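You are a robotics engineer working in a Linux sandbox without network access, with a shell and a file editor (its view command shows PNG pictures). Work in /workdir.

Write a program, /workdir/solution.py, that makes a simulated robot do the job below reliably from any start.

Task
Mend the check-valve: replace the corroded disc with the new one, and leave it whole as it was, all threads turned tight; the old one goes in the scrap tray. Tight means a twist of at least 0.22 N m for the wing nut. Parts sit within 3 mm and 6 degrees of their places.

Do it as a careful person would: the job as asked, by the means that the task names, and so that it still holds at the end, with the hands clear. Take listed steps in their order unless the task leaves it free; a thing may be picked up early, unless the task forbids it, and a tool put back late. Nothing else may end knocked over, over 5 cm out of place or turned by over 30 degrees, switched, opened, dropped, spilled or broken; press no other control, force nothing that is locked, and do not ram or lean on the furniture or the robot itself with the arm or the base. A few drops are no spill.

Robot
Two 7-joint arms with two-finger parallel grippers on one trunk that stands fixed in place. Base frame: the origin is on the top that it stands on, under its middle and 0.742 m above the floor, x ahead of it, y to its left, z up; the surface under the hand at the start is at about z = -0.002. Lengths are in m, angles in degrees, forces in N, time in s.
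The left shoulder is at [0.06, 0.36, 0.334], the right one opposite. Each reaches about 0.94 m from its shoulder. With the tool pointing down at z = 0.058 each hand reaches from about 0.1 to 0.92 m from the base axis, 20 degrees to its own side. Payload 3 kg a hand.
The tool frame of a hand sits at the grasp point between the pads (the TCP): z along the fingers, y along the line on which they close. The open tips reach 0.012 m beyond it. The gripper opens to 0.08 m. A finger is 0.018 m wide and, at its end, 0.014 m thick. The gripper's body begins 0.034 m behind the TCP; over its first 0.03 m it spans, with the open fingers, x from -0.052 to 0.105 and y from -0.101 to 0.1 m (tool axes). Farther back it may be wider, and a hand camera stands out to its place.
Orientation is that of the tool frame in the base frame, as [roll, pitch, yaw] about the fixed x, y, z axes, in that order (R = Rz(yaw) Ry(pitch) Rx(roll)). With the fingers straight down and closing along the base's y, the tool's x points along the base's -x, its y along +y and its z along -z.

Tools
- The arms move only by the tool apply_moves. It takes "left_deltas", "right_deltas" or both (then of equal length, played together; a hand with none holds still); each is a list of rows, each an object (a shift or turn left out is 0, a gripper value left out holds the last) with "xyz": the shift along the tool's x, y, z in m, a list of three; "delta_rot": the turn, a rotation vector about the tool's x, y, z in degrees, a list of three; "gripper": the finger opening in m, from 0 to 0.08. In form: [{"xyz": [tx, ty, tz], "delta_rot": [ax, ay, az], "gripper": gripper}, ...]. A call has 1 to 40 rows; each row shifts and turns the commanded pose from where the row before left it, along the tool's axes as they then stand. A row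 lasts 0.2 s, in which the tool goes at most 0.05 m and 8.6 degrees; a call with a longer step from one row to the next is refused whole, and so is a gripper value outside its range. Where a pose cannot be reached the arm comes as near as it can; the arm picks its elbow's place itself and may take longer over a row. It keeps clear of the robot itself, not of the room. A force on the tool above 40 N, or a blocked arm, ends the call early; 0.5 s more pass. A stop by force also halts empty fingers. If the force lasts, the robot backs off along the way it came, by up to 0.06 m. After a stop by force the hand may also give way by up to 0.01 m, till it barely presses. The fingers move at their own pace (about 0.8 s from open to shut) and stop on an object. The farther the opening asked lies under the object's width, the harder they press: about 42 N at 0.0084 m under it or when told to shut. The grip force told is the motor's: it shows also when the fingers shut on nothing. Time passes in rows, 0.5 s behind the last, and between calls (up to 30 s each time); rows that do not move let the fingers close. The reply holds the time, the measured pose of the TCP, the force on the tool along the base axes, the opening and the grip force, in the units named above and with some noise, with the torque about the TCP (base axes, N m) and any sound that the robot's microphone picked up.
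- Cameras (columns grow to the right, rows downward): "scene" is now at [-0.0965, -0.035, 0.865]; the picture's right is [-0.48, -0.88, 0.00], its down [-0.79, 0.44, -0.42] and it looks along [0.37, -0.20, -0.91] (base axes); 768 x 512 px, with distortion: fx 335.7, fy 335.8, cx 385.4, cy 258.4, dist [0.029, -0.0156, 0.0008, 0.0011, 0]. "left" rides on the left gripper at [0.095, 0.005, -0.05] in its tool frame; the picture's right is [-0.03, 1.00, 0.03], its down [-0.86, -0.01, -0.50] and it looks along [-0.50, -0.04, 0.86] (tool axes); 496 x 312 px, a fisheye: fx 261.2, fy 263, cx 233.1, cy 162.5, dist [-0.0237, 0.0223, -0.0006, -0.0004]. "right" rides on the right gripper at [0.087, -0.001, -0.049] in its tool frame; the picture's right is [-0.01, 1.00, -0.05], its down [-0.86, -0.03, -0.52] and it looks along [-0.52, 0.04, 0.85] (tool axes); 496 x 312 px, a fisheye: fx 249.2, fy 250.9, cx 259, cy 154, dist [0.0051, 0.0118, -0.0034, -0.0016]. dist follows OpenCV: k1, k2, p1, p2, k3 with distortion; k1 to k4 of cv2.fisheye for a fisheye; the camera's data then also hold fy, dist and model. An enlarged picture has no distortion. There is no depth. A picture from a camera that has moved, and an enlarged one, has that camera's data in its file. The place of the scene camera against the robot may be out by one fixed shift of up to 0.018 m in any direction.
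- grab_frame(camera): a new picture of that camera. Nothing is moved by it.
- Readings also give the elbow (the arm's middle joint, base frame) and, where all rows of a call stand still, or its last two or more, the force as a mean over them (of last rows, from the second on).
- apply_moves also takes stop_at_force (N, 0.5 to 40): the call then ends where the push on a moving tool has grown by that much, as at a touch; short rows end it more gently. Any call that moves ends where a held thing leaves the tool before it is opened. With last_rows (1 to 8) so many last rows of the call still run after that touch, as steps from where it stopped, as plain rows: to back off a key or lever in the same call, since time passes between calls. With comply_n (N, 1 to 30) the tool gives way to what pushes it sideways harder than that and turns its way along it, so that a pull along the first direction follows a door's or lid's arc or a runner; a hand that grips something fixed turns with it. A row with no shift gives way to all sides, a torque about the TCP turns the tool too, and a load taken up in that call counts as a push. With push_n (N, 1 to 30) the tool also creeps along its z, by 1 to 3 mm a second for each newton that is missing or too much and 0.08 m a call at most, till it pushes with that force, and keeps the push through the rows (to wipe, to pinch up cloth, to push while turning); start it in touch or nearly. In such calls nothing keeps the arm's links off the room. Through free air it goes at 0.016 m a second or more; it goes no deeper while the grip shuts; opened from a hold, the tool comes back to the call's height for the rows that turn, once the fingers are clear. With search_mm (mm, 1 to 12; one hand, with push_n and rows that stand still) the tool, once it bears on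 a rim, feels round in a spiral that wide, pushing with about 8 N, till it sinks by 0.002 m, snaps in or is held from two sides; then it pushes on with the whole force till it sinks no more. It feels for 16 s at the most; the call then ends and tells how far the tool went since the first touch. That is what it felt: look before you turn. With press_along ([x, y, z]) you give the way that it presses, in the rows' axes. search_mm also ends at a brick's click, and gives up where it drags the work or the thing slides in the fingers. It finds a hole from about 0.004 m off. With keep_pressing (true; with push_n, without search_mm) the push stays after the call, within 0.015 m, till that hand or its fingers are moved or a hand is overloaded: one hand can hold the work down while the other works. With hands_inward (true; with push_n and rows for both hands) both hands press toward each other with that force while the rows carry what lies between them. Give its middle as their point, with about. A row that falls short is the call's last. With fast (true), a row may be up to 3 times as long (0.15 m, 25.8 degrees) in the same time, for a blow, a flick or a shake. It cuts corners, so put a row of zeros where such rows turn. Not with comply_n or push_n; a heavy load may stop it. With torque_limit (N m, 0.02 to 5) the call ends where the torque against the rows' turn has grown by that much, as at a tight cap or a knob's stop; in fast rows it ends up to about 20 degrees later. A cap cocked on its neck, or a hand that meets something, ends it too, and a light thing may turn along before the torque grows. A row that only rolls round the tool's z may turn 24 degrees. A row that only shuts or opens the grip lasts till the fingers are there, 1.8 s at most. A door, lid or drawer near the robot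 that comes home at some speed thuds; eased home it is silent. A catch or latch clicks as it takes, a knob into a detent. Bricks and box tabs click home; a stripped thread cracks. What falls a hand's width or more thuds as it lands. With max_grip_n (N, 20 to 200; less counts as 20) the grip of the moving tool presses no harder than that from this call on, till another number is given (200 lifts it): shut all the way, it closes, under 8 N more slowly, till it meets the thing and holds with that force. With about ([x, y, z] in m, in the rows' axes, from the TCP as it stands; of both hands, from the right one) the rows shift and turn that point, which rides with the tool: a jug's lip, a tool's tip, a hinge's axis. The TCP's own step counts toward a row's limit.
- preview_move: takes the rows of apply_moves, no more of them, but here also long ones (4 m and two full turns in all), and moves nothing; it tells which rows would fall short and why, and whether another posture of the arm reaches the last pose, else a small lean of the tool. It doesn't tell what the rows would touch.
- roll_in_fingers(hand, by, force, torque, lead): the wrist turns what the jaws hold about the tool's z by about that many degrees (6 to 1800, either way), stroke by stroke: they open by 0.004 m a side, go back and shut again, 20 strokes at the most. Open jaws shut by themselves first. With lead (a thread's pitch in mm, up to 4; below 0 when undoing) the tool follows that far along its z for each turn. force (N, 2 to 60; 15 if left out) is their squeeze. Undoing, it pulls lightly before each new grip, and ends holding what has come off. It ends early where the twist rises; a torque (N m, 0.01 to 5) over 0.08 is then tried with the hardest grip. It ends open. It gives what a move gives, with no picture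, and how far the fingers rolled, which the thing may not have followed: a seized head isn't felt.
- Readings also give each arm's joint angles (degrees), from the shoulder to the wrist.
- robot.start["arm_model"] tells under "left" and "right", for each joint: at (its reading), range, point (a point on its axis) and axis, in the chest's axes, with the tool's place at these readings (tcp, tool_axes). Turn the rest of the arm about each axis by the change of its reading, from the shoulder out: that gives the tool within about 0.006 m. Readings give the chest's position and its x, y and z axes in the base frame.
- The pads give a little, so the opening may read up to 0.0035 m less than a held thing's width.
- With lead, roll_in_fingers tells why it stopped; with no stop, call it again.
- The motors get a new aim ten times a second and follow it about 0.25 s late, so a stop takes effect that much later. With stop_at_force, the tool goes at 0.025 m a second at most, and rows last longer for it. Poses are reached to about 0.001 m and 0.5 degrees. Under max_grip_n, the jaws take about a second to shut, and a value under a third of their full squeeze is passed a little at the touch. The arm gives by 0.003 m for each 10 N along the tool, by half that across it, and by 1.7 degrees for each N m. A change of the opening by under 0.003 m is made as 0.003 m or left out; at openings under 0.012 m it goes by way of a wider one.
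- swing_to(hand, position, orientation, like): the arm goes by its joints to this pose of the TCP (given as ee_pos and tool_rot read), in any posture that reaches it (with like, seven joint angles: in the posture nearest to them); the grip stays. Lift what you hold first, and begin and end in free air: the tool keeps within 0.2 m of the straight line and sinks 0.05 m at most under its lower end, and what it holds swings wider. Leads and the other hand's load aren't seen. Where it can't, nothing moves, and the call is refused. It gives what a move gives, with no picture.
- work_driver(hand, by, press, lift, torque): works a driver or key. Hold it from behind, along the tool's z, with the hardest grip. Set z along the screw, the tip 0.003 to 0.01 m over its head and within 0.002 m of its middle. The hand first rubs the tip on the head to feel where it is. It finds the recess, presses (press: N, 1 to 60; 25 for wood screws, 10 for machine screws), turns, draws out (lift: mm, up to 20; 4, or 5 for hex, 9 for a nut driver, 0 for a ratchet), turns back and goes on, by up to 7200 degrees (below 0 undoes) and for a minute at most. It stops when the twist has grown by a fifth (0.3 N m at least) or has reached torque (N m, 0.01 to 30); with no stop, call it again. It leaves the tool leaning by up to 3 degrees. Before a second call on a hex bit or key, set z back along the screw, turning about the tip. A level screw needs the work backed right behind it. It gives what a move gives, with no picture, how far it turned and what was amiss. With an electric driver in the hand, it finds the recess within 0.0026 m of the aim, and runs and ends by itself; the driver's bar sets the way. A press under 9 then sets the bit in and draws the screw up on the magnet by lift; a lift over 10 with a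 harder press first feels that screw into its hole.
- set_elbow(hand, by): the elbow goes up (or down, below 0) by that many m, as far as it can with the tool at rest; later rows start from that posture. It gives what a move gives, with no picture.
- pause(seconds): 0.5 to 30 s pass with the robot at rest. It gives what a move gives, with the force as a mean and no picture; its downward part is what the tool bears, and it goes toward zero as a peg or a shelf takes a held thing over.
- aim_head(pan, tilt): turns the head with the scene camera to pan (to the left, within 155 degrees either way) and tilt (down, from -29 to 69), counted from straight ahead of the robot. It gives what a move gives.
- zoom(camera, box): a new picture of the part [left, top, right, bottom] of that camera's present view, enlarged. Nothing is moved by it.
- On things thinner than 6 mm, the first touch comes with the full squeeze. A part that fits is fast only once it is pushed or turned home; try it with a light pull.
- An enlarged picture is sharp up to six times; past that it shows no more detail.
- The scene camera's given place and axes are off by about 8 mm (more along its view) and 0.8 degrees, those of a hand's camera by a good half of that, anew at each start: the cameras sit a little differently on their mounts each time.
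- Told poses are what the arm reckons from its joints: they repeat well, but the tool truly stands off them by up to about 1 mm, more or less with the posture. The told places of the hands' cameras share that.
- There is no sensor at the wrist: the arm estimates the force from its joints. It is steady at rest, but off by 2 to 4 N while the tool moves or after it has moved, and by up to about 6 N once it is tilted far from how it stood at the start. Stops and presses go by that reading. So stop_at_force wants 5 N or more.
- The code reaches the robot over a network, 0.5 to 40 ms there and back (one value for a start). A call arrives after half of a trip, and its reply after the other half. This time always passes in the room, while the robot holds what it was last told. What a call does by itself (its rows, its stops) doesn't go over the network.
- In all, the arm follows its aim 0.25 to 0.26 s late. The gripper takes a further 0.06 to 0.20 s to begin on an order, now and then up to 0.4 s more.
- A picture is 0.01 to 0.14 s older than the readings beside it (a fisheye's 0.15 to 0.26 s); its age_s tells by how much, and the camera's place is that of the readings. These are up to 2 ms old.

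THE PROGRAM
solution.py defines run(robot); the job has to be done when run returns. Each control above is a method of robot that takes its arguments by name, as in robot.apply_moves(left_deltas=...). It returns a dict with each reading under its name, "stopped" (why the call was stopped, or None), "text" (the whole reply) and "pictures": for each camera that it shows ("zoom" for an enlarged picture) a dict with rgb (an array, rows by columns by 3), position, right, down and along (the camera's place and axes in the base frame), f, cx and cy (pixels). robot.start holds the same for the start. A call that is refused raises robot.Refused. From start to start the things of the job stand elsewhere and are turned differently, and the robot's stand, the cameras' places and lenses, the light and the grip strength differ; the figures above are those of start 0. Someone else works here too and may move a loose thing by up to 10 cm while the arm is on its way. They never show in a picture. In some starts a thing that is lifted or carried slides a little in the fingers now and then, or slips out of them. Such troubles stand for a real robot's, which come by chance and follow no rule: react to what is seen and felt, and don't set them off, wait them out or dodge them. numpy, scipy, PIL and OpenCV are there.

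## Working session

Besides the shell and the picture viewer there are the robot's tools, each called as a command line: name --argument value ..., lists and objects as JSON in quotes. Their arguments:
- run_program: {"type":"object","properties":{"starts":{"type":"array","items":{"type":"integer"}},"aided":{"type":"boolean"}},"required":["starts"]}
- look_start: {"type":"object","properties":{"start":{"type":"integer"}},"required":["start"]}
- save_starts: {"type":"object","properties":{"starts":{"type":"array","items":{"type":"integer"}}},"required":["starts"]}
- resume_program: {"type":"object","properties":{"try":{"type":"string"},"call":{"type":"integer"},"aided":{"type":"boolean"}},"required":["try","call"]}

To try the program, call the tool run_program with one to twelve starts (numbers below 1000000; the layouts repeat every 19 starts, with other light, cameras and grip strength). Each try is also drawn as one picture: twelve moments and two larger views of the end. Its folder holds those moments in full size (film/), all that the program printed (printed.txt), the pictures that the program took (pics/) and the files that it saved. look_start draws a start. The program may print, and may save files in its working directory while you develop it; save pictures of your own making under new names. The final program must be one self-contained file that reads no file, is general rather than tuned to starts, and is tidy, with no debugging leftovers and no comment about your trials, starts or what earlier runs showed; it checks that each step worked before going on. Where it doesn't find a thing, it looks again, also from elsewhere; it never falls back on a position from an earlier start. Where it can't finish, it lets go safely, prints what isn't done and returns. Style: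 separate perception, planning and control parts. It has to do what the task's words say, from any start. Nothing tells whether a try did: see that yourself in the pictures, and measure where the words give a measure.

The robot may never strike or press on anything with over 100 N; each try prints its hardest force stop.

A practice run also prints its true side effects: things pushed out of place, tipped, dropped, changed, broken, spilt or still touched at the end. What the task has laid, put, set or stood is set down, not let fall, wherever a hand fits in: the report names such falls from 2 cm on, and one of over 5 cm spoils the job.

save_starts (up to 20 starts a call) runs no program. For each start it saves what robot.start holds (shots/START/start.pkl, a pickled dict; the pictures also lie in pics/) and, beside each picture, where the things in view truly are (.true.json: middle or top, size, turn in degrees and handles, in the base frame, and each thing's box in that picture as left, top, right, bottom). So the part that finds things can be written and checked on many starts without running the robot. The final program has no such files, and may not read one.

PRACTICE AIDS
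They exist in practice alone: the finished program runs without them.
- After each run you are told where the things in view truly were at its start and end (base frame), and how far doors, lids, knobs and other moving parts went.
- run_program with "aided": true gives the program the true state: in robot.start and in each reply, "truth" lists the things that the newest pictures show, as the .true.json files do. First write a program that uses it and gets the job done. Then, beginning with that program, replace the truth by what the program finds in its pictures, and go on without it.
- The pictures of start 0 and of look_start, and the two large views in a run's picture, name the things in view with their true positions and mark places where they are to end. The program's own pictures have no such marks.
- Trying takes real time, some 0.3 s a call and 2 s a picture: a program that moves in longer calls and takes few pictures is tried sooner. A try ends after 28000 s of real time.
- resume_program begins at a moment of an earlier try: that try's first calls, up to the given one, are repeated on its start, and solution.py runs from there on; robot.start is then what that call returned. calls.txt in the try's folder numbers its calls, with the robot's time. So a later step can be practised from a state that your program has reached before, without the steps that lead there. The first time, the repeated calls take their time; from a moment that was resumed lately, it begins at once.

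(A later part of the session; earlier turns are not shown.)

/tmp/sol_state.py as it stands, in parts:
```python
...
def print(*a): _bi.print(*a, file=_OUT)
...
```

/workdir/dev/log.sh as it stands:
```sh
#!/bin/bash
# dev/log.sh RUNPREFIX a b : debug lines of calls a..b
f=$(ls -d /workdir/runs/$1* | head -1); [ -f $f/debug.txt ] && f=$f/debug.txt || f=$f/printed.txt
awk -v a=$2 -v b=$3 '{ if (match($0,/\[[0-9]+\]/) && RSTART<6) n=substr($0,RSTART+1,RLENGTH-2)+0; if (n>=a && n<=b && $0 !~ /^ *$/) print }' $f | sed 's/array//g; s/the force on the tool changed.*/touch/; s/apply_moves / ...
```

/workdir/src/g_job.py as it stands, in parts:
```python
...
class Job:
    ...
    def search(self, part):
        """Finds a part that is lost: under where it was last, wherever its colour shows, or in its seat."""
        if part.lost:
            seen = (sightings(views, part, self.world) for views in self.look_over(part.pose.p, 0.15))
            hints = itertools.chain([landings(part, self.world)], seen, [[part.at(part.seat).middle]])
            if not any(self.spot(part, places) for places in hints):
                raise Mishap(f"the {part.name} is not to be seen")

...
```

```bash
cd /workdir; grep "==" runs/082_start106/debug.txt | tr '\n' ';'; echo; grep "==" runs/082_start104/debug.txt | tr '\n' ';'; echo; grep -h " held " runs/082*/debug.txt | awk '{for(i=1;i<=NF;i++) if($i=="sup" && $(i+1)<0.6) print}' | cut -c1-170; echo; python3 - <<'EOF'
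import re,glob,numpy as np
for f in sorted(glob.glob('/workdir/runs/082*/debug.txt')):
    for l in open(f):
        m=re.search(r'held (.*) shift \[(.*?)\] turn \[(.*?)\]',l)
        if m:
            s=np.array(m[2].split(),float);t=np.array(m[3].split(),float)
            if np.abs(s).max()>2.5 or np.abs(t).max()>5: print(f[14:26],l[:150].strip())
EOF
```

```text
[0] 0s == survey  left;[33] 71s == take_off wing nut left;[94] 224s == put_aside wing nut left;[94] 224s == take_off wing nut left;[143] 340s == put_aside wing nut left;[143] 340s == put_aside bonnet left;[158] 365s == scrap corroded disc left;[193] 433s == put_in new disc right;[206] 455s == put_in bonnet right;[219] 480s == screw_on wing nut right;[263] 612s == screw_on wing nut left;[308] 743s == tighten wing nut left;[321] 780s == tighten wing nut left;[340] 834s == tighten wing nut left;[347] 847s == tighten wing nut left;[354] 861s == free_hand  left;
[0] 0s == survey  left;[34] 74s == take_off wing nut left;[89] 208s == put_aside wing nut left;[89] 208s == take_off wing nut left;[129] 301s == put_aside wing nut left;[129] 301s == put_aside bonnet left;[144] 326s == scrap corroded disc left;[160] 355s == put_in new disc left;[173] 380s == put_in bonnet left;[186] 403s == screw_on wing nut left;[224] 520s == screw_on wing nut left;[260] 628s == tighten wing nut left;[279] 684s == tighten wing nut left;[293] 721s == tighten wing nut left;[300] 733s == tighten wing nut left;[307] 747s == free_hand  left;
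[170] 392s held corroded disc shift [ 2.3  0.2 -0.6] turn [ 0.  -1.   0.6] sup 0.57 err [-0.7 -0.7  1.7] yaw -1.4 tilt 1.0/0 | assumed err [0.4 0.2 0.3] yaw -0.9 tilt 0.0
[150] 338s held corroded disc shift [ 0.9 -0.1  0.1] turn [ 0.  -0.3  0.3] sup 0.57 err [-0.2 -0.1  0.6] yaw 0.2 tilt 0.4/0 | assumed err [ 0.1 -0.7  0.4] yaw 0.5 tilt 0.
[171] 376s held corroded disc shift [ 1.4 -0.2 -0. ] turn [ 0.  -0.4 -0.2] sup 0.55 err [ 0.  -0.2  0.8] yaw 1.3 tilt 0.5/0 | assumed err [0.8 0.6 0.2] yaw 1.1 tilt 0.0/0
[182] 439s held corroded disc shift [ 1.7  0.2 -0.6] turn [-0.  -0.8  0.5] sup 0.53 err [0.4 0.4 1.1] yaw -1.6 tilt 0.9/0 | assumed err [ 0.8 -0.2 -0.3] yaw -1.2 tilt 0.1
[174] 403s held corroded disc shift [ 1.5 -0.3 -0.2] turn [-0.  -0.6 -0.9] sup 0.56 err [-0.5  0.   1.6] yaw 3.7 tilt 0.7/0 | assumed err [0.2 0.7 0.9] yaw 2.9 tilt 0.0/0
[161] 363s held corroded disc shift [ 1.2  0.3 -0. ] turn [ 0.  -0.8  0.1] sup 0.59 err [-0.3  0.3  0.9] yaw 1.4 tilt 0.8/0 | assumed err [0.4 0.4 0.4] yaw 1.5 tilt 0.0/0

082_start100 [228] 533s held bonnet shift [-0.8 -0.5  3.4] turn [-1.3 -0.1  2.9] sup 0.65 err [ 0.2 -1.4  0. ] yaw 0.1 tilt 0.8/0 | assumed err [ 0.5 -1.1  3.6] ya
082_start101 [76] 184s held wing nut shift [-0.9 -0.2  0.1] turn [ 0.  -0.2 23.5] sup 0.86 err [-0.2  0.1  0.3] yaw -0.0 tilt 0.3/0 | assumed err [-1.   0.6  0.4]
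082_start102 [119] 286s held wing nut shift [-0.6  0.1 -0.3] turn [-0.1 -0.5  9.6] sup 0.81 err [-0.3 -0.7  0.3] yaw 0.1 tilt 0.7/0 | assumed err [-1.  -0.6  0. ]
082_start105 [78] 182s held wing nut shift [-1.2  0.4  0.8] turn [ 0.  -0.1 -7.8] sup 0.82 err [ 1.   0.2 -0.2] yaw -0.1 tilt 0.1/0 | assumed err [-0.3  0.1  0.6]
082_start105 [126] 289s held wing nut shift [ 0.1 -0.3  0. ] turn [-0.  -0.1  5.4] sup 0.81 err [ 1.5 -0.1 -0.8] yaw -0.2 tilt 0.1/0 | assumed err [ 1.8  0.1 -0.7]
082_start106 [86] 210s held wing nut shift [ 0.1  0.2 -0.3] turn [-0.1 -0.1 22.8] sup 0.83 err [ 0.1 -0.   0. ] yaw -0.0 tilt 0.3/0 | assumed err [ 0.1 -0.2 -0.3]
082_start106 [187] 425s held corroded disc shift [-1.3  0.2  3.8] turn [-0.  -0.5 -0.6] sup 0.68 err [-0.4  0.8  1.1] yaw -2.9 tilt 0.7/0 | assumed err [-0.9  0.2
082_start106 [273] 631s held wing nut shift [0.2 0.1 0.1] turn [ 0.1 -0.1  6.8] sup 0.83 err [ 0.4  0.3 -0.1] yaw -0.3 tilt 0.1/0 | assumed err [ 0.6  0.2 -0. ] ya
082_start95/ [153] 383s held wing nut shift [0.4 0.3 0.2] turn [ 0.2  0.  10.8] sup 0.78 err [ 1.3 -0.3 -1.1] yaw -0.1 tilt 0.2/0 | assumed err [ 1.5 -0.7 -0.9] ya
082_start96/ [75] 187s held wing nut shift [-1.2  0.1  0.3] turn [ 0.  -0.1  7.7] sup 0.83 err [ 0.9 -0.6  0.5] yaw -0.1 tilt 0.1/0 | assumed err [-0.3 -0.3  0.7]
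082_start96/ [127] 310s held wing nut shift [-1.1  0.2  0.6] turn [-0.  -0.1 22.4] sup 0.85 err [ 0.3 -0.5 -0.7] yaw 0.0 tilt 0.2/0 | assumed err [-0.8 -0.3 -0. ]
082_start97/ [70] 166s held wing nut shift [-1.4  0.2  1.3] turn [-0.1 -0.1 23.7] sup 0.87 err [ 0.8 -0.3 -0.7] yaw -0.2 tilt 0.3/0 | assumed err [-0.6  0.   0.6]
082_start97/ [113] 268s held wing nut shift [-1.5  0.2  1.1] turn [ 0.  -0.1 21.5] sup 0.84 err [ 1.3 -0.1 -1. ] yaw -0.4 tilt 0.1/0 | assumed err [-0.2  0.4  0.1]
082_start98/ [133] 321s held wing nut shift [-1.6  0.1  0.4] turn [0.  0.4 5.1] sup 0.79 err [ 0.6 -0.1 -0.9] yaw -0.2 tilt 0.3/1 | assumed err [-0.9  0.3 -0.4] ya
082_start99/ [73] 179s held wing nut shift [ 0.1 -0.   0.2] turn [ 0.3 -0.1 10.2] sup 0.84 err [ 0.5  0.3 -1. ] yaw -0.1 tilt 0.3/0 | assumed err [ 0.6  0.3 -0.8]
```

run_program --starts '[107,108,109,110,111,112,113,114,115,116,117,118]' --aided true

```text
start 107: the program ran to its end; ended at 903 s after 355 calls; force stops 0; side effects: none; picture: runs/083_start107/film.png
truly, at the start (base frame, m): new disc middle [0.172, -0.201, 0.03], turned 89.0 degrees; valve bonnet middle [0.353, -0.282, 0.084], turned -85.0 degrees; wing nut middle [0.348, -0.227, 0.084], turned -85.0 degrees; wing nut middle [0.358, -0.337, 0.085], turned 12.0 degrees; scrap tray top [0.256, -0.52, -0.002], turned -107.0 degrees; valve leaflet middle [0.551, -0.304, 0.119], turned -101.0 degrees; scrap tray middle [0.256, -0.52, 0.008], turned -107.0 degrees; clamping nut middle [0.357, -0.692, 0.002], turned -59.0 degrees; clamping nut middle [0.24, -0.701, 0.002], turned -85.0 degrees
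truly, at the end (base frame, m): valve bonnet middle [0.353, -0.282, 0.084], turned -86.0 degrees; wing nut middle [0.348, -0.227, 0.085], turned -51.0 degrees; wing nut middle [0.358, -0.337, 0.084], turned 20.0 degrees; injector leaflet middle [0.453, 0.443, 0.119], turned -84.0 degrees; cap nut middle [0.303, 0.242, 0.027], turned -30.0 degrees; nozzle middle [0.311, 0.325, 0.024], turned -135.0 degrees
The valve has its new disc and is closed tight; the corroded disc is in the scrap tray.
calls 356 clock 903 real 980 cpu 46

start 108: the program ran to its end; ended at 793 s after 323 calls; force stops 0; side effects: none; picture: runs/083_start108/film.png
truly, at the start (base frame, m): new disc middle [0.244, -0.171, 0.035], turned -103.0 degrees; valve bonnet middle [0.386, -0.251, 0.09], turned -90.0 degrees; wing nut middle [0.386, -0.194, 0.091], turned -90.0 degrees; wing nut middle [0.386, -0.307, 0.091], turned -90.0 degrees; scrap tray top [0.365, -0.427, 0.003], turned -96.0 degrees; scrap tray middle [0.365, -0.427, 0.014], turned -96.0 degrees; valve leaflet middle [0.633, -0.291, 0.129], turned -91.0 degrees; cap nut middle [0.403, 0.201, 0.029], turned -84.0 degrees; clamping nut middle [0.282, -0.665, 0.007], turned -67.0 degrees; clamping nut middle [0.219, -0.658, 0.007], turned -81.0 degrees
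truly, at the end (base frame, m): new disc middle [0.386, -0.251, 0.063], turned -103.0 degrees; valve bonnet middle [0.386, -0.251, 0.09], turned -90.0 degrees; wing nut middle [0.386, -0.194, 0.091], turned 65.0 degrees; wing nut middle [0.386, -0.307, 0.091], turned 53.0 degrees; corroded disc middle [0.369, -0.419, 0.039], turned 119.0 degrees; scrap tray top [0.365, -0.427, 0.003], turned -96.0 degrees; injector leaflet middle [0.606, 0.446, 0.129], turned -87.0 degrees; nozzle middle [0.377, 0.385, 0.029], turned -91.0 degrees; cap nut middle [0.403, 0.201, 0.029], turned -84.0 degrees; stop disc middle [0.341, 0.302, 0.005], turned -32.0 degrees; copper ring middle [0.327, 0.213, 0.019], turned -127.0 degrees; ring peg middle [0.327, 0.213, 0.011], turned -127.0 degrees
[185] the bonnet is not where it was
The valve has its new disc and is closed tight; the corroded disc is in the scrap tray.
calls 324 clock 793 real 904 cpu 51

start 109: the program ran to its end; ended at 820 s after 329 calls; force stops 0; side effects: none; picture: runs/083_start109/film.png
truly, at the start (base frame, m): new disc middle [0.454, -0.182, 0.03], turned -79.0 degrees; valve bonnet middle [0.367, -0.239, 0.083], turned -89.0 degrees; wing nut middle [0.366, -0.185, 0.085], turned -165.0 degrees; wing nut middle [0.368, -0.293, 0.085], turned -32.0 degrees; scrap tray top [0.314, -0.415, 0.0], turned -109.0 degrees; valve leaflet middle [0.588, -0.147, 0.121], turned -85.0 degrees; scrap tray middle [0.314, -0.415, 0.01], turned -109.0 degrees; clamping nut middle [0.364, -0.637, 0.004], turned -99.0 degrees; clamping nut middle [0.297, -0.652, 0.004], turned -111.0 degrees
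truly, at the end (base frame, m): new disc middle [0.367, -0.238, 0.056], turned -80.0 degrees; valve bonnet middle [0.367, -0.239, 0.083], turned -89.0 degrees; wing nut middle [0.366, -0.185, 0.084], turned 14.0 degrees; wing nut middle [0.368, -0.293, 0.084], turned -99.0 degrees; corroded disc middle [0.315, -0.406, 0.034], turned -90.0 degrees; scrap tray top [0.314, -0.415, 0.0], turned -109.0 degrees; injector leaflet middle [0.557, 0.541, 0.121], turned -77.0 degrees; nozzle middle [0.413, 0.357, 0.025], turned -82.0 degrees; cap nut middle [0.364, 0.247, 0.027], turned -53.0 degrees; copper ring middle [0.275, 0.282, 0.015], turned -51.0 degrees; stop disc middle [0.284, 0.368, 0.002], turned -38.0 degrees
The valve has its new disc and is closed tight; the corroded disc is in the scrap tray.
calls 330 clock 820 real 918 cpu 42

start 110: the program ran to its end; ended at 817 s after 331 calls; force stops 0; side effects: none; picture: runs/083_start110/film.png
truly, at the start (base frame, m): new disc middle [0.166, -0.073, 0.028], turned 167.0 degrees; valve bonnet middle [0.363, -0.201, 0.083], turned -84.0 degrees; wing nut middle [0.357, -0.145, 0.085], turned -25.0 degrees; wing nut middle [0.369, -0.257, 0.086], turned -73.0 degrees; scrap tray top [0.383, -0.441, -0.003], turned -105.0 degrees; valve leaflet middle [0.585, -0.306, 0.124], turned -88.0 degrees; scrap tray middle [0.383, -0.441, 0.008], turned -105.0 degrees; clamping nut middle [0.311, -0.608, 0.001], turned -56.0 degrees; clamping nut middle [0.401, -0.604, 0.001], turned -59.0 degrees; channel plate middle [0.392, -0.758, 0.009], turned -84.0 degrees; channel plate middle [0.253, -0.758, 0.009], turned -88.0 degrees; plate rest middle [0.373, -0.764, 0.0], turned -108.0 degrees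; channel plate middle [0.321, -0.788, 0.009], turned -87.0 degrees
truly, at the end (base frame, m): valve bonnet middle [0.363, -0.202, 0.083], turned -84.0 degrees; wing nut middle [0.357, -0.145, 0.084], turned 132.0 degrees; wing nut middle [0.369, -0.257, 0.084], turned 27.0 degrees; corroded disc middle [0.356, -0.426, 0.032], turned 126.0 degrees; scrap tray top [0.383, -0.441, -0.003], turned -105.0 degrees; injector leaflet middle [0.473, 0.562, 0.124], turned -81.0 degrees; cap nut middle [0.358, 0.262, 0.021], turned -27.0 degrees
The valve has its new disc and is closed tight; the corroded disc is in the scrap tray.
calls 332 clock 817 real 889 cpu 40

start 111: the program ran to its end; ended at 754 s after 313 calls; force stops 0; side effects: none; picture: runs/083_start111/film.png
truly, at the start (base frame, m): new disc middle [0.39, -0.115, 0.034], turned -131.0 degrees; valve bonnet middle [0.374, -0.329, 0.091], turned -86.0 degrees; wing nut middle [0.37, -0.271, 0.093], turned 60.0 degrees; wing nut middle [0.378, -0.386, 0.091], turned -86.0 degrees; scrap tray top [0.345, -0.519, 0.001], turned -112.0 degrees; scrap tray middle [0.345, -0.519, 0.011], turned -112.0 degrees; valve leaflet middle [0.594, -0.436, 0.125], turned -81.0 degrees; clamping nut middle [0.293, -0.736, 0.006], turned -101.0 degrees
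truly, at the end (base frame, m): new disc middle [0.375, -0.329, 0.062], turned -87.0 degrees; valve bonnet middle [0.374, -0.329, 0.09], turned -86.0 degrees; wing nut middle [0.37, -0.271, 0.091], turned -44.0 degrees; wing nut middle [0.378, -0.386, 0.091], turned 127.0 degrees; corroded disc middle [0.346, -0.517, 0.038], turned -86.0 degrees; scrap tray top [0.345, -0.519, 0.001], turned -112.0 degrees; injector leaflet middle [0.565, 0.386, 0.125], turned -90.0 degrees; nozzle middle [0.38, 0.256, 0.029], turned -127.0 degrees; cap nut middle [0.302, 0.219, 0.029], turned -110.0 degrees
The valve has its new disc and is closed tight; the corroded disc is in the scrap tray.
calls 314 clock 754 real 871 cpu 42

start 112: the program ran to its end; ended at 882 s after 360 calls; force stops 0; side effects: none; picture: runs/083_start112/film.png
truly, at the start (base frame, m): new disc middle [0.425, -0.285, 0.025], turned 59.0 degrees; valve bonnet middle [0.357, -0.264, 0.078], turned -95.0 degrees; wing nut middle [0.362, -0.211, 0.079], turned -95.0 degrees; wing nut middle [0.353, -0.318, 0.079], turned -95.0 degrees; scrap tray top [0.29, -0.428, -0.005], turned -106.0 degrees; valve leaflet middle [0.605, -0.301, 0.131], turned -96.0 degrees; scrap tray middle [0.29, -0.428, 0.005], turned -106.0 degrees; cap nut middle [0.449, 0.241, 0.023], turned -99.0 degrees; clamping nut middle [0.287, -0.664, -0.001], turned -82.0 degrees
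truly, at the end (base frame, m): new disc middle [0.358, -0.265, 0.051], turned 60.0 degrees; valve bonnet middle [0.357, -0.264, 0.078], turned -96.0 degrees; wing nut middle [0.362, -0.211, 0.079], turned -23.0 degrees; wing nut middle [0.353, -0.318, 0.079], turned -57.0 degrees; corroded disc middle [0.292, -0.419, 0.029], turned -110.0 degrees; scrap tray top [0.29, -0.428, -0.005], turned -106.0 degrees; injector leaflet middle [0.612, 0.433, 0.131], turned -89.0 degrees; cap nut middle [0.449, 0.241, 0.023], turned -99.0 degrees; nozzle middle [0.439, 0.375, 0.02], turned -90.0 degrees; stop disc middle [0.3, 0.375, -0.003], turned -62.0 degrees
[185] the bonnet is not where it was
The valve has its new disc and is closed tight; the corroded disc is in the scrap tray.
calls 361 clock 882 real 992 cpu 57

start 113: the program ran to its end; ended at 699 s after 288 calls; force stops 0; side effects: none; picture: runs/083_start113/film.png
truly, at the start (base frame, m): new disc middle [0.221, -0.051, 0.036], turned 150.0 degrees; valve bonnet middle [0.382, -0.186, 0.093], turned -85.0 degrees; wing nut middle [0.377, -0.128, 0.096], turned 109.0 degrees; wing nut middle [0.387, -0.244, 0.095], turned 155.0 degrees; scrap tray top [0.438, -0.349, 0.004], turned -59.0 degrees; clamping nut middle [0.409, -0.599, 0.008], turned -121.0 degrees; scrap tray middle [0.438, -0.349, 0.015], turned -59.0 degrees; valve leaflet middle [0.628, -0.163, 0.123], turned -86.0 degrees; clamping nut middle [0.284, -0.595, 0.008], turned -38.0 degrees; channel plate middle [0.397, -0.744, 0.015], turned -85.0 degrees; channel plate middle [0.492, -0.754, 0.015], turned -102.0 degrees; channel plate middle [0.326, -0.728, 0.015], turned -81.0 degrees; plate rest middle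 [0.356, -0.774, 0.007], turned -66.0 degrees
truly, at the end (base frame, m): new disc middle [0.382, -0.186, 0.064], turned 151.0 degrees; valve bonnet middle [0.382, -0.186, 0.093], turned -85.0 degrees; wing nut middle [0.377, -0.128, 0.094], turned -8.0 degrees; wing nut middle [0.387, -0.244, 0.094], turned -57.0 degrees; corroded disc middle [0.44, -0.348, 0.041], turned -84.0 degrees; scrap tray top [0.438, -0.349, 0.004], turned -59.0 degrees; injector leaflet middle [0.524, 0.525, 0.123], turned -78.0 degrees; cap nut middle [0.391, 0.312, 0.03], turned -34.0 degrees; nozzle middle [0.313, 0.451, 0.03], turned -152.0 degrees; stop disc middle [0.276, 0.395, 0.005], turned -49.0 degrees; copper ring middle [0.263, 0.268, 0.017], turned -44.0 degrees
The valve has its new disc and is closed tight; the corroded disc is in the scrap tray.
calls 289 clock 699 real 817 cpu 40

start 114: the program ran to its end; ended at 1126 s after 454 calls; force stops 0; side effects: none; picture: runs/083_start114/film.png
truly, at the start (base frame, m): new disc middle [0.186, -0.095, 0.034], turned 173.0 degrees; valve bonnet middle [0.259, -0.235, 0.089], turned -91.0 degrees; wing nut middle [0.26, -0.179, 0.09], turned -91.0 degrees; wing nut middle [0.258, -0.292, 0.09], turned -91.0 degrees; scrap tray top [0.23, -0.443, 0.002], turned -66.0 degrees; valve leaflet middle [0.469, -0.331, 0.129], turned -86.0 degrees; scrap tray middle [0.23, -0.443, 0.013], turned -66.0 degrees
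truly, at the end (base frame, m): valve bonnet middle [0.259, -0.234, 0.089], turned -91.0 degrees; wing nut middle [0.26, -0.179, 0.09], turned -24.0 degrees; wing nut middle [0.258, -0.292, 0.09], turned -82.0 degrees; corroded disc middle [0.248, -0.417, 0.038], turned -1.0 degrees; scrap tray top [0.23, -0.443, 0.002], turned -66.0 degrees; injector leaflet middle [0.477, 0.517, 0.129], turned -102.0 degrees; cap nut middle [0.275, 0.224, 0.028], turned -118.0 degrees; nozzle middle [0.244, 0.373, 0.03], turned -153.0 degrees
[90] the wing nut left the fingers
[106] neither hand has room or reach for the wing nut
[106] neither hand has room or reach for the wing nut
[121] the wing nut is not where it was
[134] neither hand has room or reach for the wing nut
[266] the new disc left the fingers
[274] neither hand has room or reach for the new disc
The valve has its new disc and is closed tight; the corroded disc is in the scrap tray.
calls 455 clock 1126 real 1288 cpu 92

start 115: the program ran to its end; ended at 753 s after 312 calls; force stops 0; side effects: none; picture: runs/083_start115/film.png
truly, at the start (base frame, m): new disc middle [0.44, -0.29, 0.032], turned -161.0 degrees; valve bonnet middle [0.352, -0.273, 0.087], turned -97.0 degrees; wing nut middle [0.358, -0.217, 0.088], turned -97.0 degrees; wing nut middle [0.345, -0.33, 0.088], turned -97.0 degrees; scrap tray top [0.276, -0.446, -0.001], turned -108.0 degrees; valve leaflet middle [0.601, -0.356, 0.125], turned -94.0 degrees; scrap tray middle [0.276, -0.446, 0.011], turned -108.0 degrees; cap nut middle [0.385, 0.17, 0.027], turned -102.0 degrees
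truly, at the end (base frame, m): new disc middle [0.352, -0.273, 0.059], turned -162.0 degrees; valve bonnet middle [0.352, -0.273, 0.087], turned -97.0 degrees; wing nut middle [0.358, -0.217, 0.088], turned -51.0 degrees; wing nut middle [0.345, -0.33, 0.088], turned -136.0 degrees; corroded disc middle [0.285, -0.431, 0.036], turned 99.0 degrees; scrap tray top [0.276, -0.446, -0.001], turned -108.0 degrees; injector leaflet middle [0.613, 0.383, 0.125], turned -79.0 degrees; nozzle middle [0.461, 0.332, 0.025], turned -142.0 degrees; cap nut middle [0.385, 0.17, 0.027], turned -102.0 degrees; stop disc middle [0.334, 0.28, 0.001], turned -50.0 degrees
The valve has its new disc and is closed tight; the corroded disc is in the scrap tray.
calls 313 clock 753 real 887 cpu 45

start 116: the program ran to its end; ended at 791 s after 322 calls; force stops 0; side effects: none; picture: runs/083_start116/film.png
truly, at the start (base frame, m): new disc middle [0.361, -0.157, 0.029], turned -102.0 degrees; valve bonnet middle [0.315, -0.302, 0.082], turned -87.0 degrees; wing nut middle [0.313, -0.247, 0.085], turned 171.0 degrees; wing nut middle [0.318, -0.357, 0.085], turned 148.0 degrees; scrap tray top [0.3, -0.479, -0.002], turned -88.0 degrees; valve leaflet middle [0.55, -0.384, 0.132], turned -85.0 degrees; scrap tray middle [0.3, -0.479, 0.009], turned -88.0 degrees; clamping nut middle [0.337, -0.716, 0.002], turned -64.0 degrees
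truly, at the end (base frame, m): new disc middle [0.315, -0.302, 0.055], turned -102.0 degrees; valve bonnet middle [0.315, -0.302, 0.082], turned -87.0 degrees; wing nut middle [0.313, -0.247, 0.083], turned -29.0 degrees; wing nut middle [0.318, -0.357, 0.083], turned -104.0 degrees; corroded disc middle [0.299, -0.478, 0.033], turned -88.0 degrees; scrap tray top [0.3, -0.479, -0.002], turned -88.0 degrees; injector leaflet middle [0.475, 0.409, 0.132], turned -88.0 degrees; cap nut middle [0.332, 0.225, 0.021], turned -136.0 degrees; nozzle middle [0.325, 0.3, 0.022], turned -87.0 degrees
The valve has its new disc and is closed tight; the corroded disc is in the scrap tray.
calls 323 clock 791 real 869 cpu 42

start 117: the program ran to its end; ended at 824 s after 333 calls; force stops 0; side effects: none; picture: runs/083_start117/film.png
truly, at the start (base frame, m): new disc middle [0.387, -0.114, 0.026], turned -1.0 degrees; valve bonnet middle [0.319, -0.259, 0.08], turned -88.0 degrees; wing nut middle [0.318, -0.204, 0.082], turned 104.0 degrees; wing nut middle [0.321, -0.313, 0.08], turned -88.0 degrees; scrap tray top [0.274, -0.417, -0.005], turned -96.0 degrees; valve leaflet middle [0.542, -0.25, 0.116], turned -89.0 degrees; scrap tray middle [0.274, -0.417, 0.006], turned -96.0 degrees; clamping nut middle [0.243, -0.668, -0.001], turned -79.0 degrees; channel plate middle [0.435, -0.775, 0.007], turned -86.0 degrees
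truly, at the end (base frame, m): new disc middle [0.319, -0.258, 0.053], turned -2.0 degrees; valve bonnet middle [0.319, -0.259, 0.079], turned -89.0 degrees; wing nut middle [0.318, -0.204, 0.08], turned 153.0 degrees; wing nut middle [0.321, -0.313, 0.08], turned 48.0 degrees; corroded disc middle [0.302, -0.411, 0.03], turned -74.0 degrees; scrap tray top [0.274, -0.417, -0.005], turned -96.0 degrees; injector leaflet middle [0.491, 0.472, 0.116], turned -88.0 degrees; nozzle middle [0.343, 0.323, 0.022], turned -89.0 degrees; cap nut middle [0.276, 0.28, 0.019], turned -84.0 degrees
The valve has its new disc and is closed tight; the corroded disc is in the scrap tray.
calls 334 clock 824 real 938 cpu 41

start 118: the program ran to its end; ended at 851 s after 336 calls; force stops 0; side effects: none; picture: runs/083_start118/film.png
truly, at the start (base frame, m): new disc middle [0.351, -0.175, 0.027], turned 66.0 degrees; valve bonnet middle [0.361, -0.35, 0.081], turned -95.0 degrees; wing nut middle [0.365, -0.295, 0.082], turned 137.0 degrees; wing nut middle [0.356, -0.405, 0.081], turned -95.0 degrees; scrap tray top [0.384, -0.57, -0.004], turned -97.0 degrees; valve leaflet middle [0.613, -0.326, 0.129], turned -95.0 degrees; scrap tray middle [0.384, -0.57, 0.008], turned -97.0 degrees
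truly, at the end (base frame, m): new disc middle [0.361, -0.351, 0.053], turned 65.0 degrees; valve bonnet middle [0.361, -0.35, 0.08], turned -95.0 degrees; wing nut middle [0.365, -0.295, 0.081], turned 40.0 degrees; wing nut middle [0.356, -0.405, 0.081], turned 86.0 degrees; corroded disc middle [0.383, -0.572, 0.031], turned -95.0 degrees; scrap tray top [0.384, -0.57, -0.004], turned -97.0 degrees; injector leaflet middle [0.627, 0.368, 0.129], turned -90.0 degrees; nozzle middle [0.452, 0.276, 0.021], turned -157.0 degrees; cap nut middle [0.404, 0.203, 0.021], turned -109.0 degrees; stop disc middle [0.348, 0.282, -0.002], turned -87.0 degrees; parts holder middle [0.394, 0.543, 0.005], turned -94.0 degrees
The valve has its new disc and is closed tight; the corroded disc is in the scrap tray.
calls 337 clock 851 real 920 cpu 44
```

```bash
cd /workdir; grep -A0 "match corroded" runs/083_start107/debug.txt | cut -c1-150; dev/log.sh 083_start114 86 150 170
```

```text
[181] 434s match corroded disc [ 352.9 -281.5   21.6] yaw -87.3 sup 0.52 err [-0.1  0.5  1. ] yaw -2.3 tilt 0.0/0 #38
--
[195] 455s match corroded disc [ 280.4 -527.    -1.6] yaw -115.4 sup 0.59 err [-0.6  0.   0.8] yaw -1.4 tilt 0.0/0 #42
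[86] 220s tug True dz -0.1 F [ 0.8 0.2 -1.8] None
[88] 221s held wing nut shift [-0.4 -0.4 1.6] turn [-0. -0.2 4.6] sup 0.77 err [ 1.5 -0.8 -0.6] yaw -0.2 tilt 0.3/0 #18
 [90] stopped in row 13 (left hand): the held thing left the tool; is now the measured one
[90] 227s MISHAP the wing nut left the fingers
[90] 227s == free_hand left
[91] 228s == take_off wing nut left
[98] 242s sightings wing nut [([217. , 9.5, 20.1]), ([193.4, 238.7, 20.8]), ([ 260.7, -129.1, 48.8])] ['#19', '#20', '#21']
[106] 261s anyhow wing nut [216.5 15. 10.9] yaw -15.8 sup 0.81 err [-0.2 -0.6 0.5] yaw 0.2 tilt 118.1/118 ['#22', '#23', '#24']
[106] 261s == put_aside wing nut left
[106] 261s MISHAP neither hand has room or reach for the wing nut
[106] 261s MISHAP neither hand has room or reach for the wing nut
[108] 281s match wing nut [216.4 15.1 10.9] yaw -15.8 sup 0.84 err [-0.3 -0.5 0.5] yaw 0.2 tilt 118.1/118 #25
 [109] stopped in row 8 (left hand): touch
[113] 287s held wing nut shift [-0.5 -0.1 0.7] turn [-0. -0.5 -0.2] sup 0.84 err [-0.2 -1.7 -0.4] yaw -0.6 tilt 117.6/117 #26
[115] 293s bare True [239.5 54.1 -1.6] #27
[117] 295s held wing nut shift [ 0.3 -0. 0.2] turn [-0. -0.2 0.2] sup 0.83 err [-1.1 -0.4 0.1] yaw -0.8 tilt 89.9/90 #28
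 [118] stopped in row 15 (left hand): touch
[118] 299s lowered, left 0.4 F [ 0.3 1.7 -0.8]
[121] 302s match wing nut [241.7 56.8 7.1] yaw -107.2 sup 0.35 err [ 0.9 -0.9 1.1] yaw -2.2 tilt 90.0/90 #29
[121] 302s MISHAP the wing nut is not where it was
[121] 302s == free_hand left
[121] 302s == take_off wing nut left
[127] 318s sightings wing nut [([232.3, 61. , 17.6]), ([194.9, 240.9, 20. ]), ([ 262.8, -129.4, 43.9])] ['#30', '#31', '#32']
[134] 336s anyhow wing nut [240.7 56.9 6.2] yaw -104.7 sup 0.75 err [-0.3 -1.2 0.3] yaw 0.3 tilt 89.5/90 ['#33', '#34', '#35']
[134] 336s == put_aside wing nut left
[134] 336s MISHAP neither hand has room or reach for the wing nut
[136] 353s match wing nut [240.6 57.3 6.2] yaw -105.6 sup 0.85 err [-0.3 -0.6 0.3] yaw -0.6 tilt 89.5/90 #36
[141] 360s held wing nut shift [-0.9 0.1 0.8] turn [-0. -0.3 -0.6] sup 0.87 err [ 0.3 -1. -0.9] yaw -0.2 tilt 89.7/90 #37
[143] 364s bare True [239.5 54.1 -1.6] #38
[145] 367s held wing nut shift [-0.2 -0.7 -0.1] turn [ 0. -0.2 0.1] sup 0.82 err [-0.1 -1.1 -1.1] yaw -0.0 tilt 36.1/36 #39
 [146] stopped in row 16 (left hand): touch
[146] 371s lowered, left -1.4 F [-0.2 1.9 -0.2]
[149] 374s match wing nut [241.5 53.4 -1.6] yaw -85.1 sup 0.86 err [ 0.5 -0.6 -0.3] yaw -0.1 tilt 0.0/0 #40
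```

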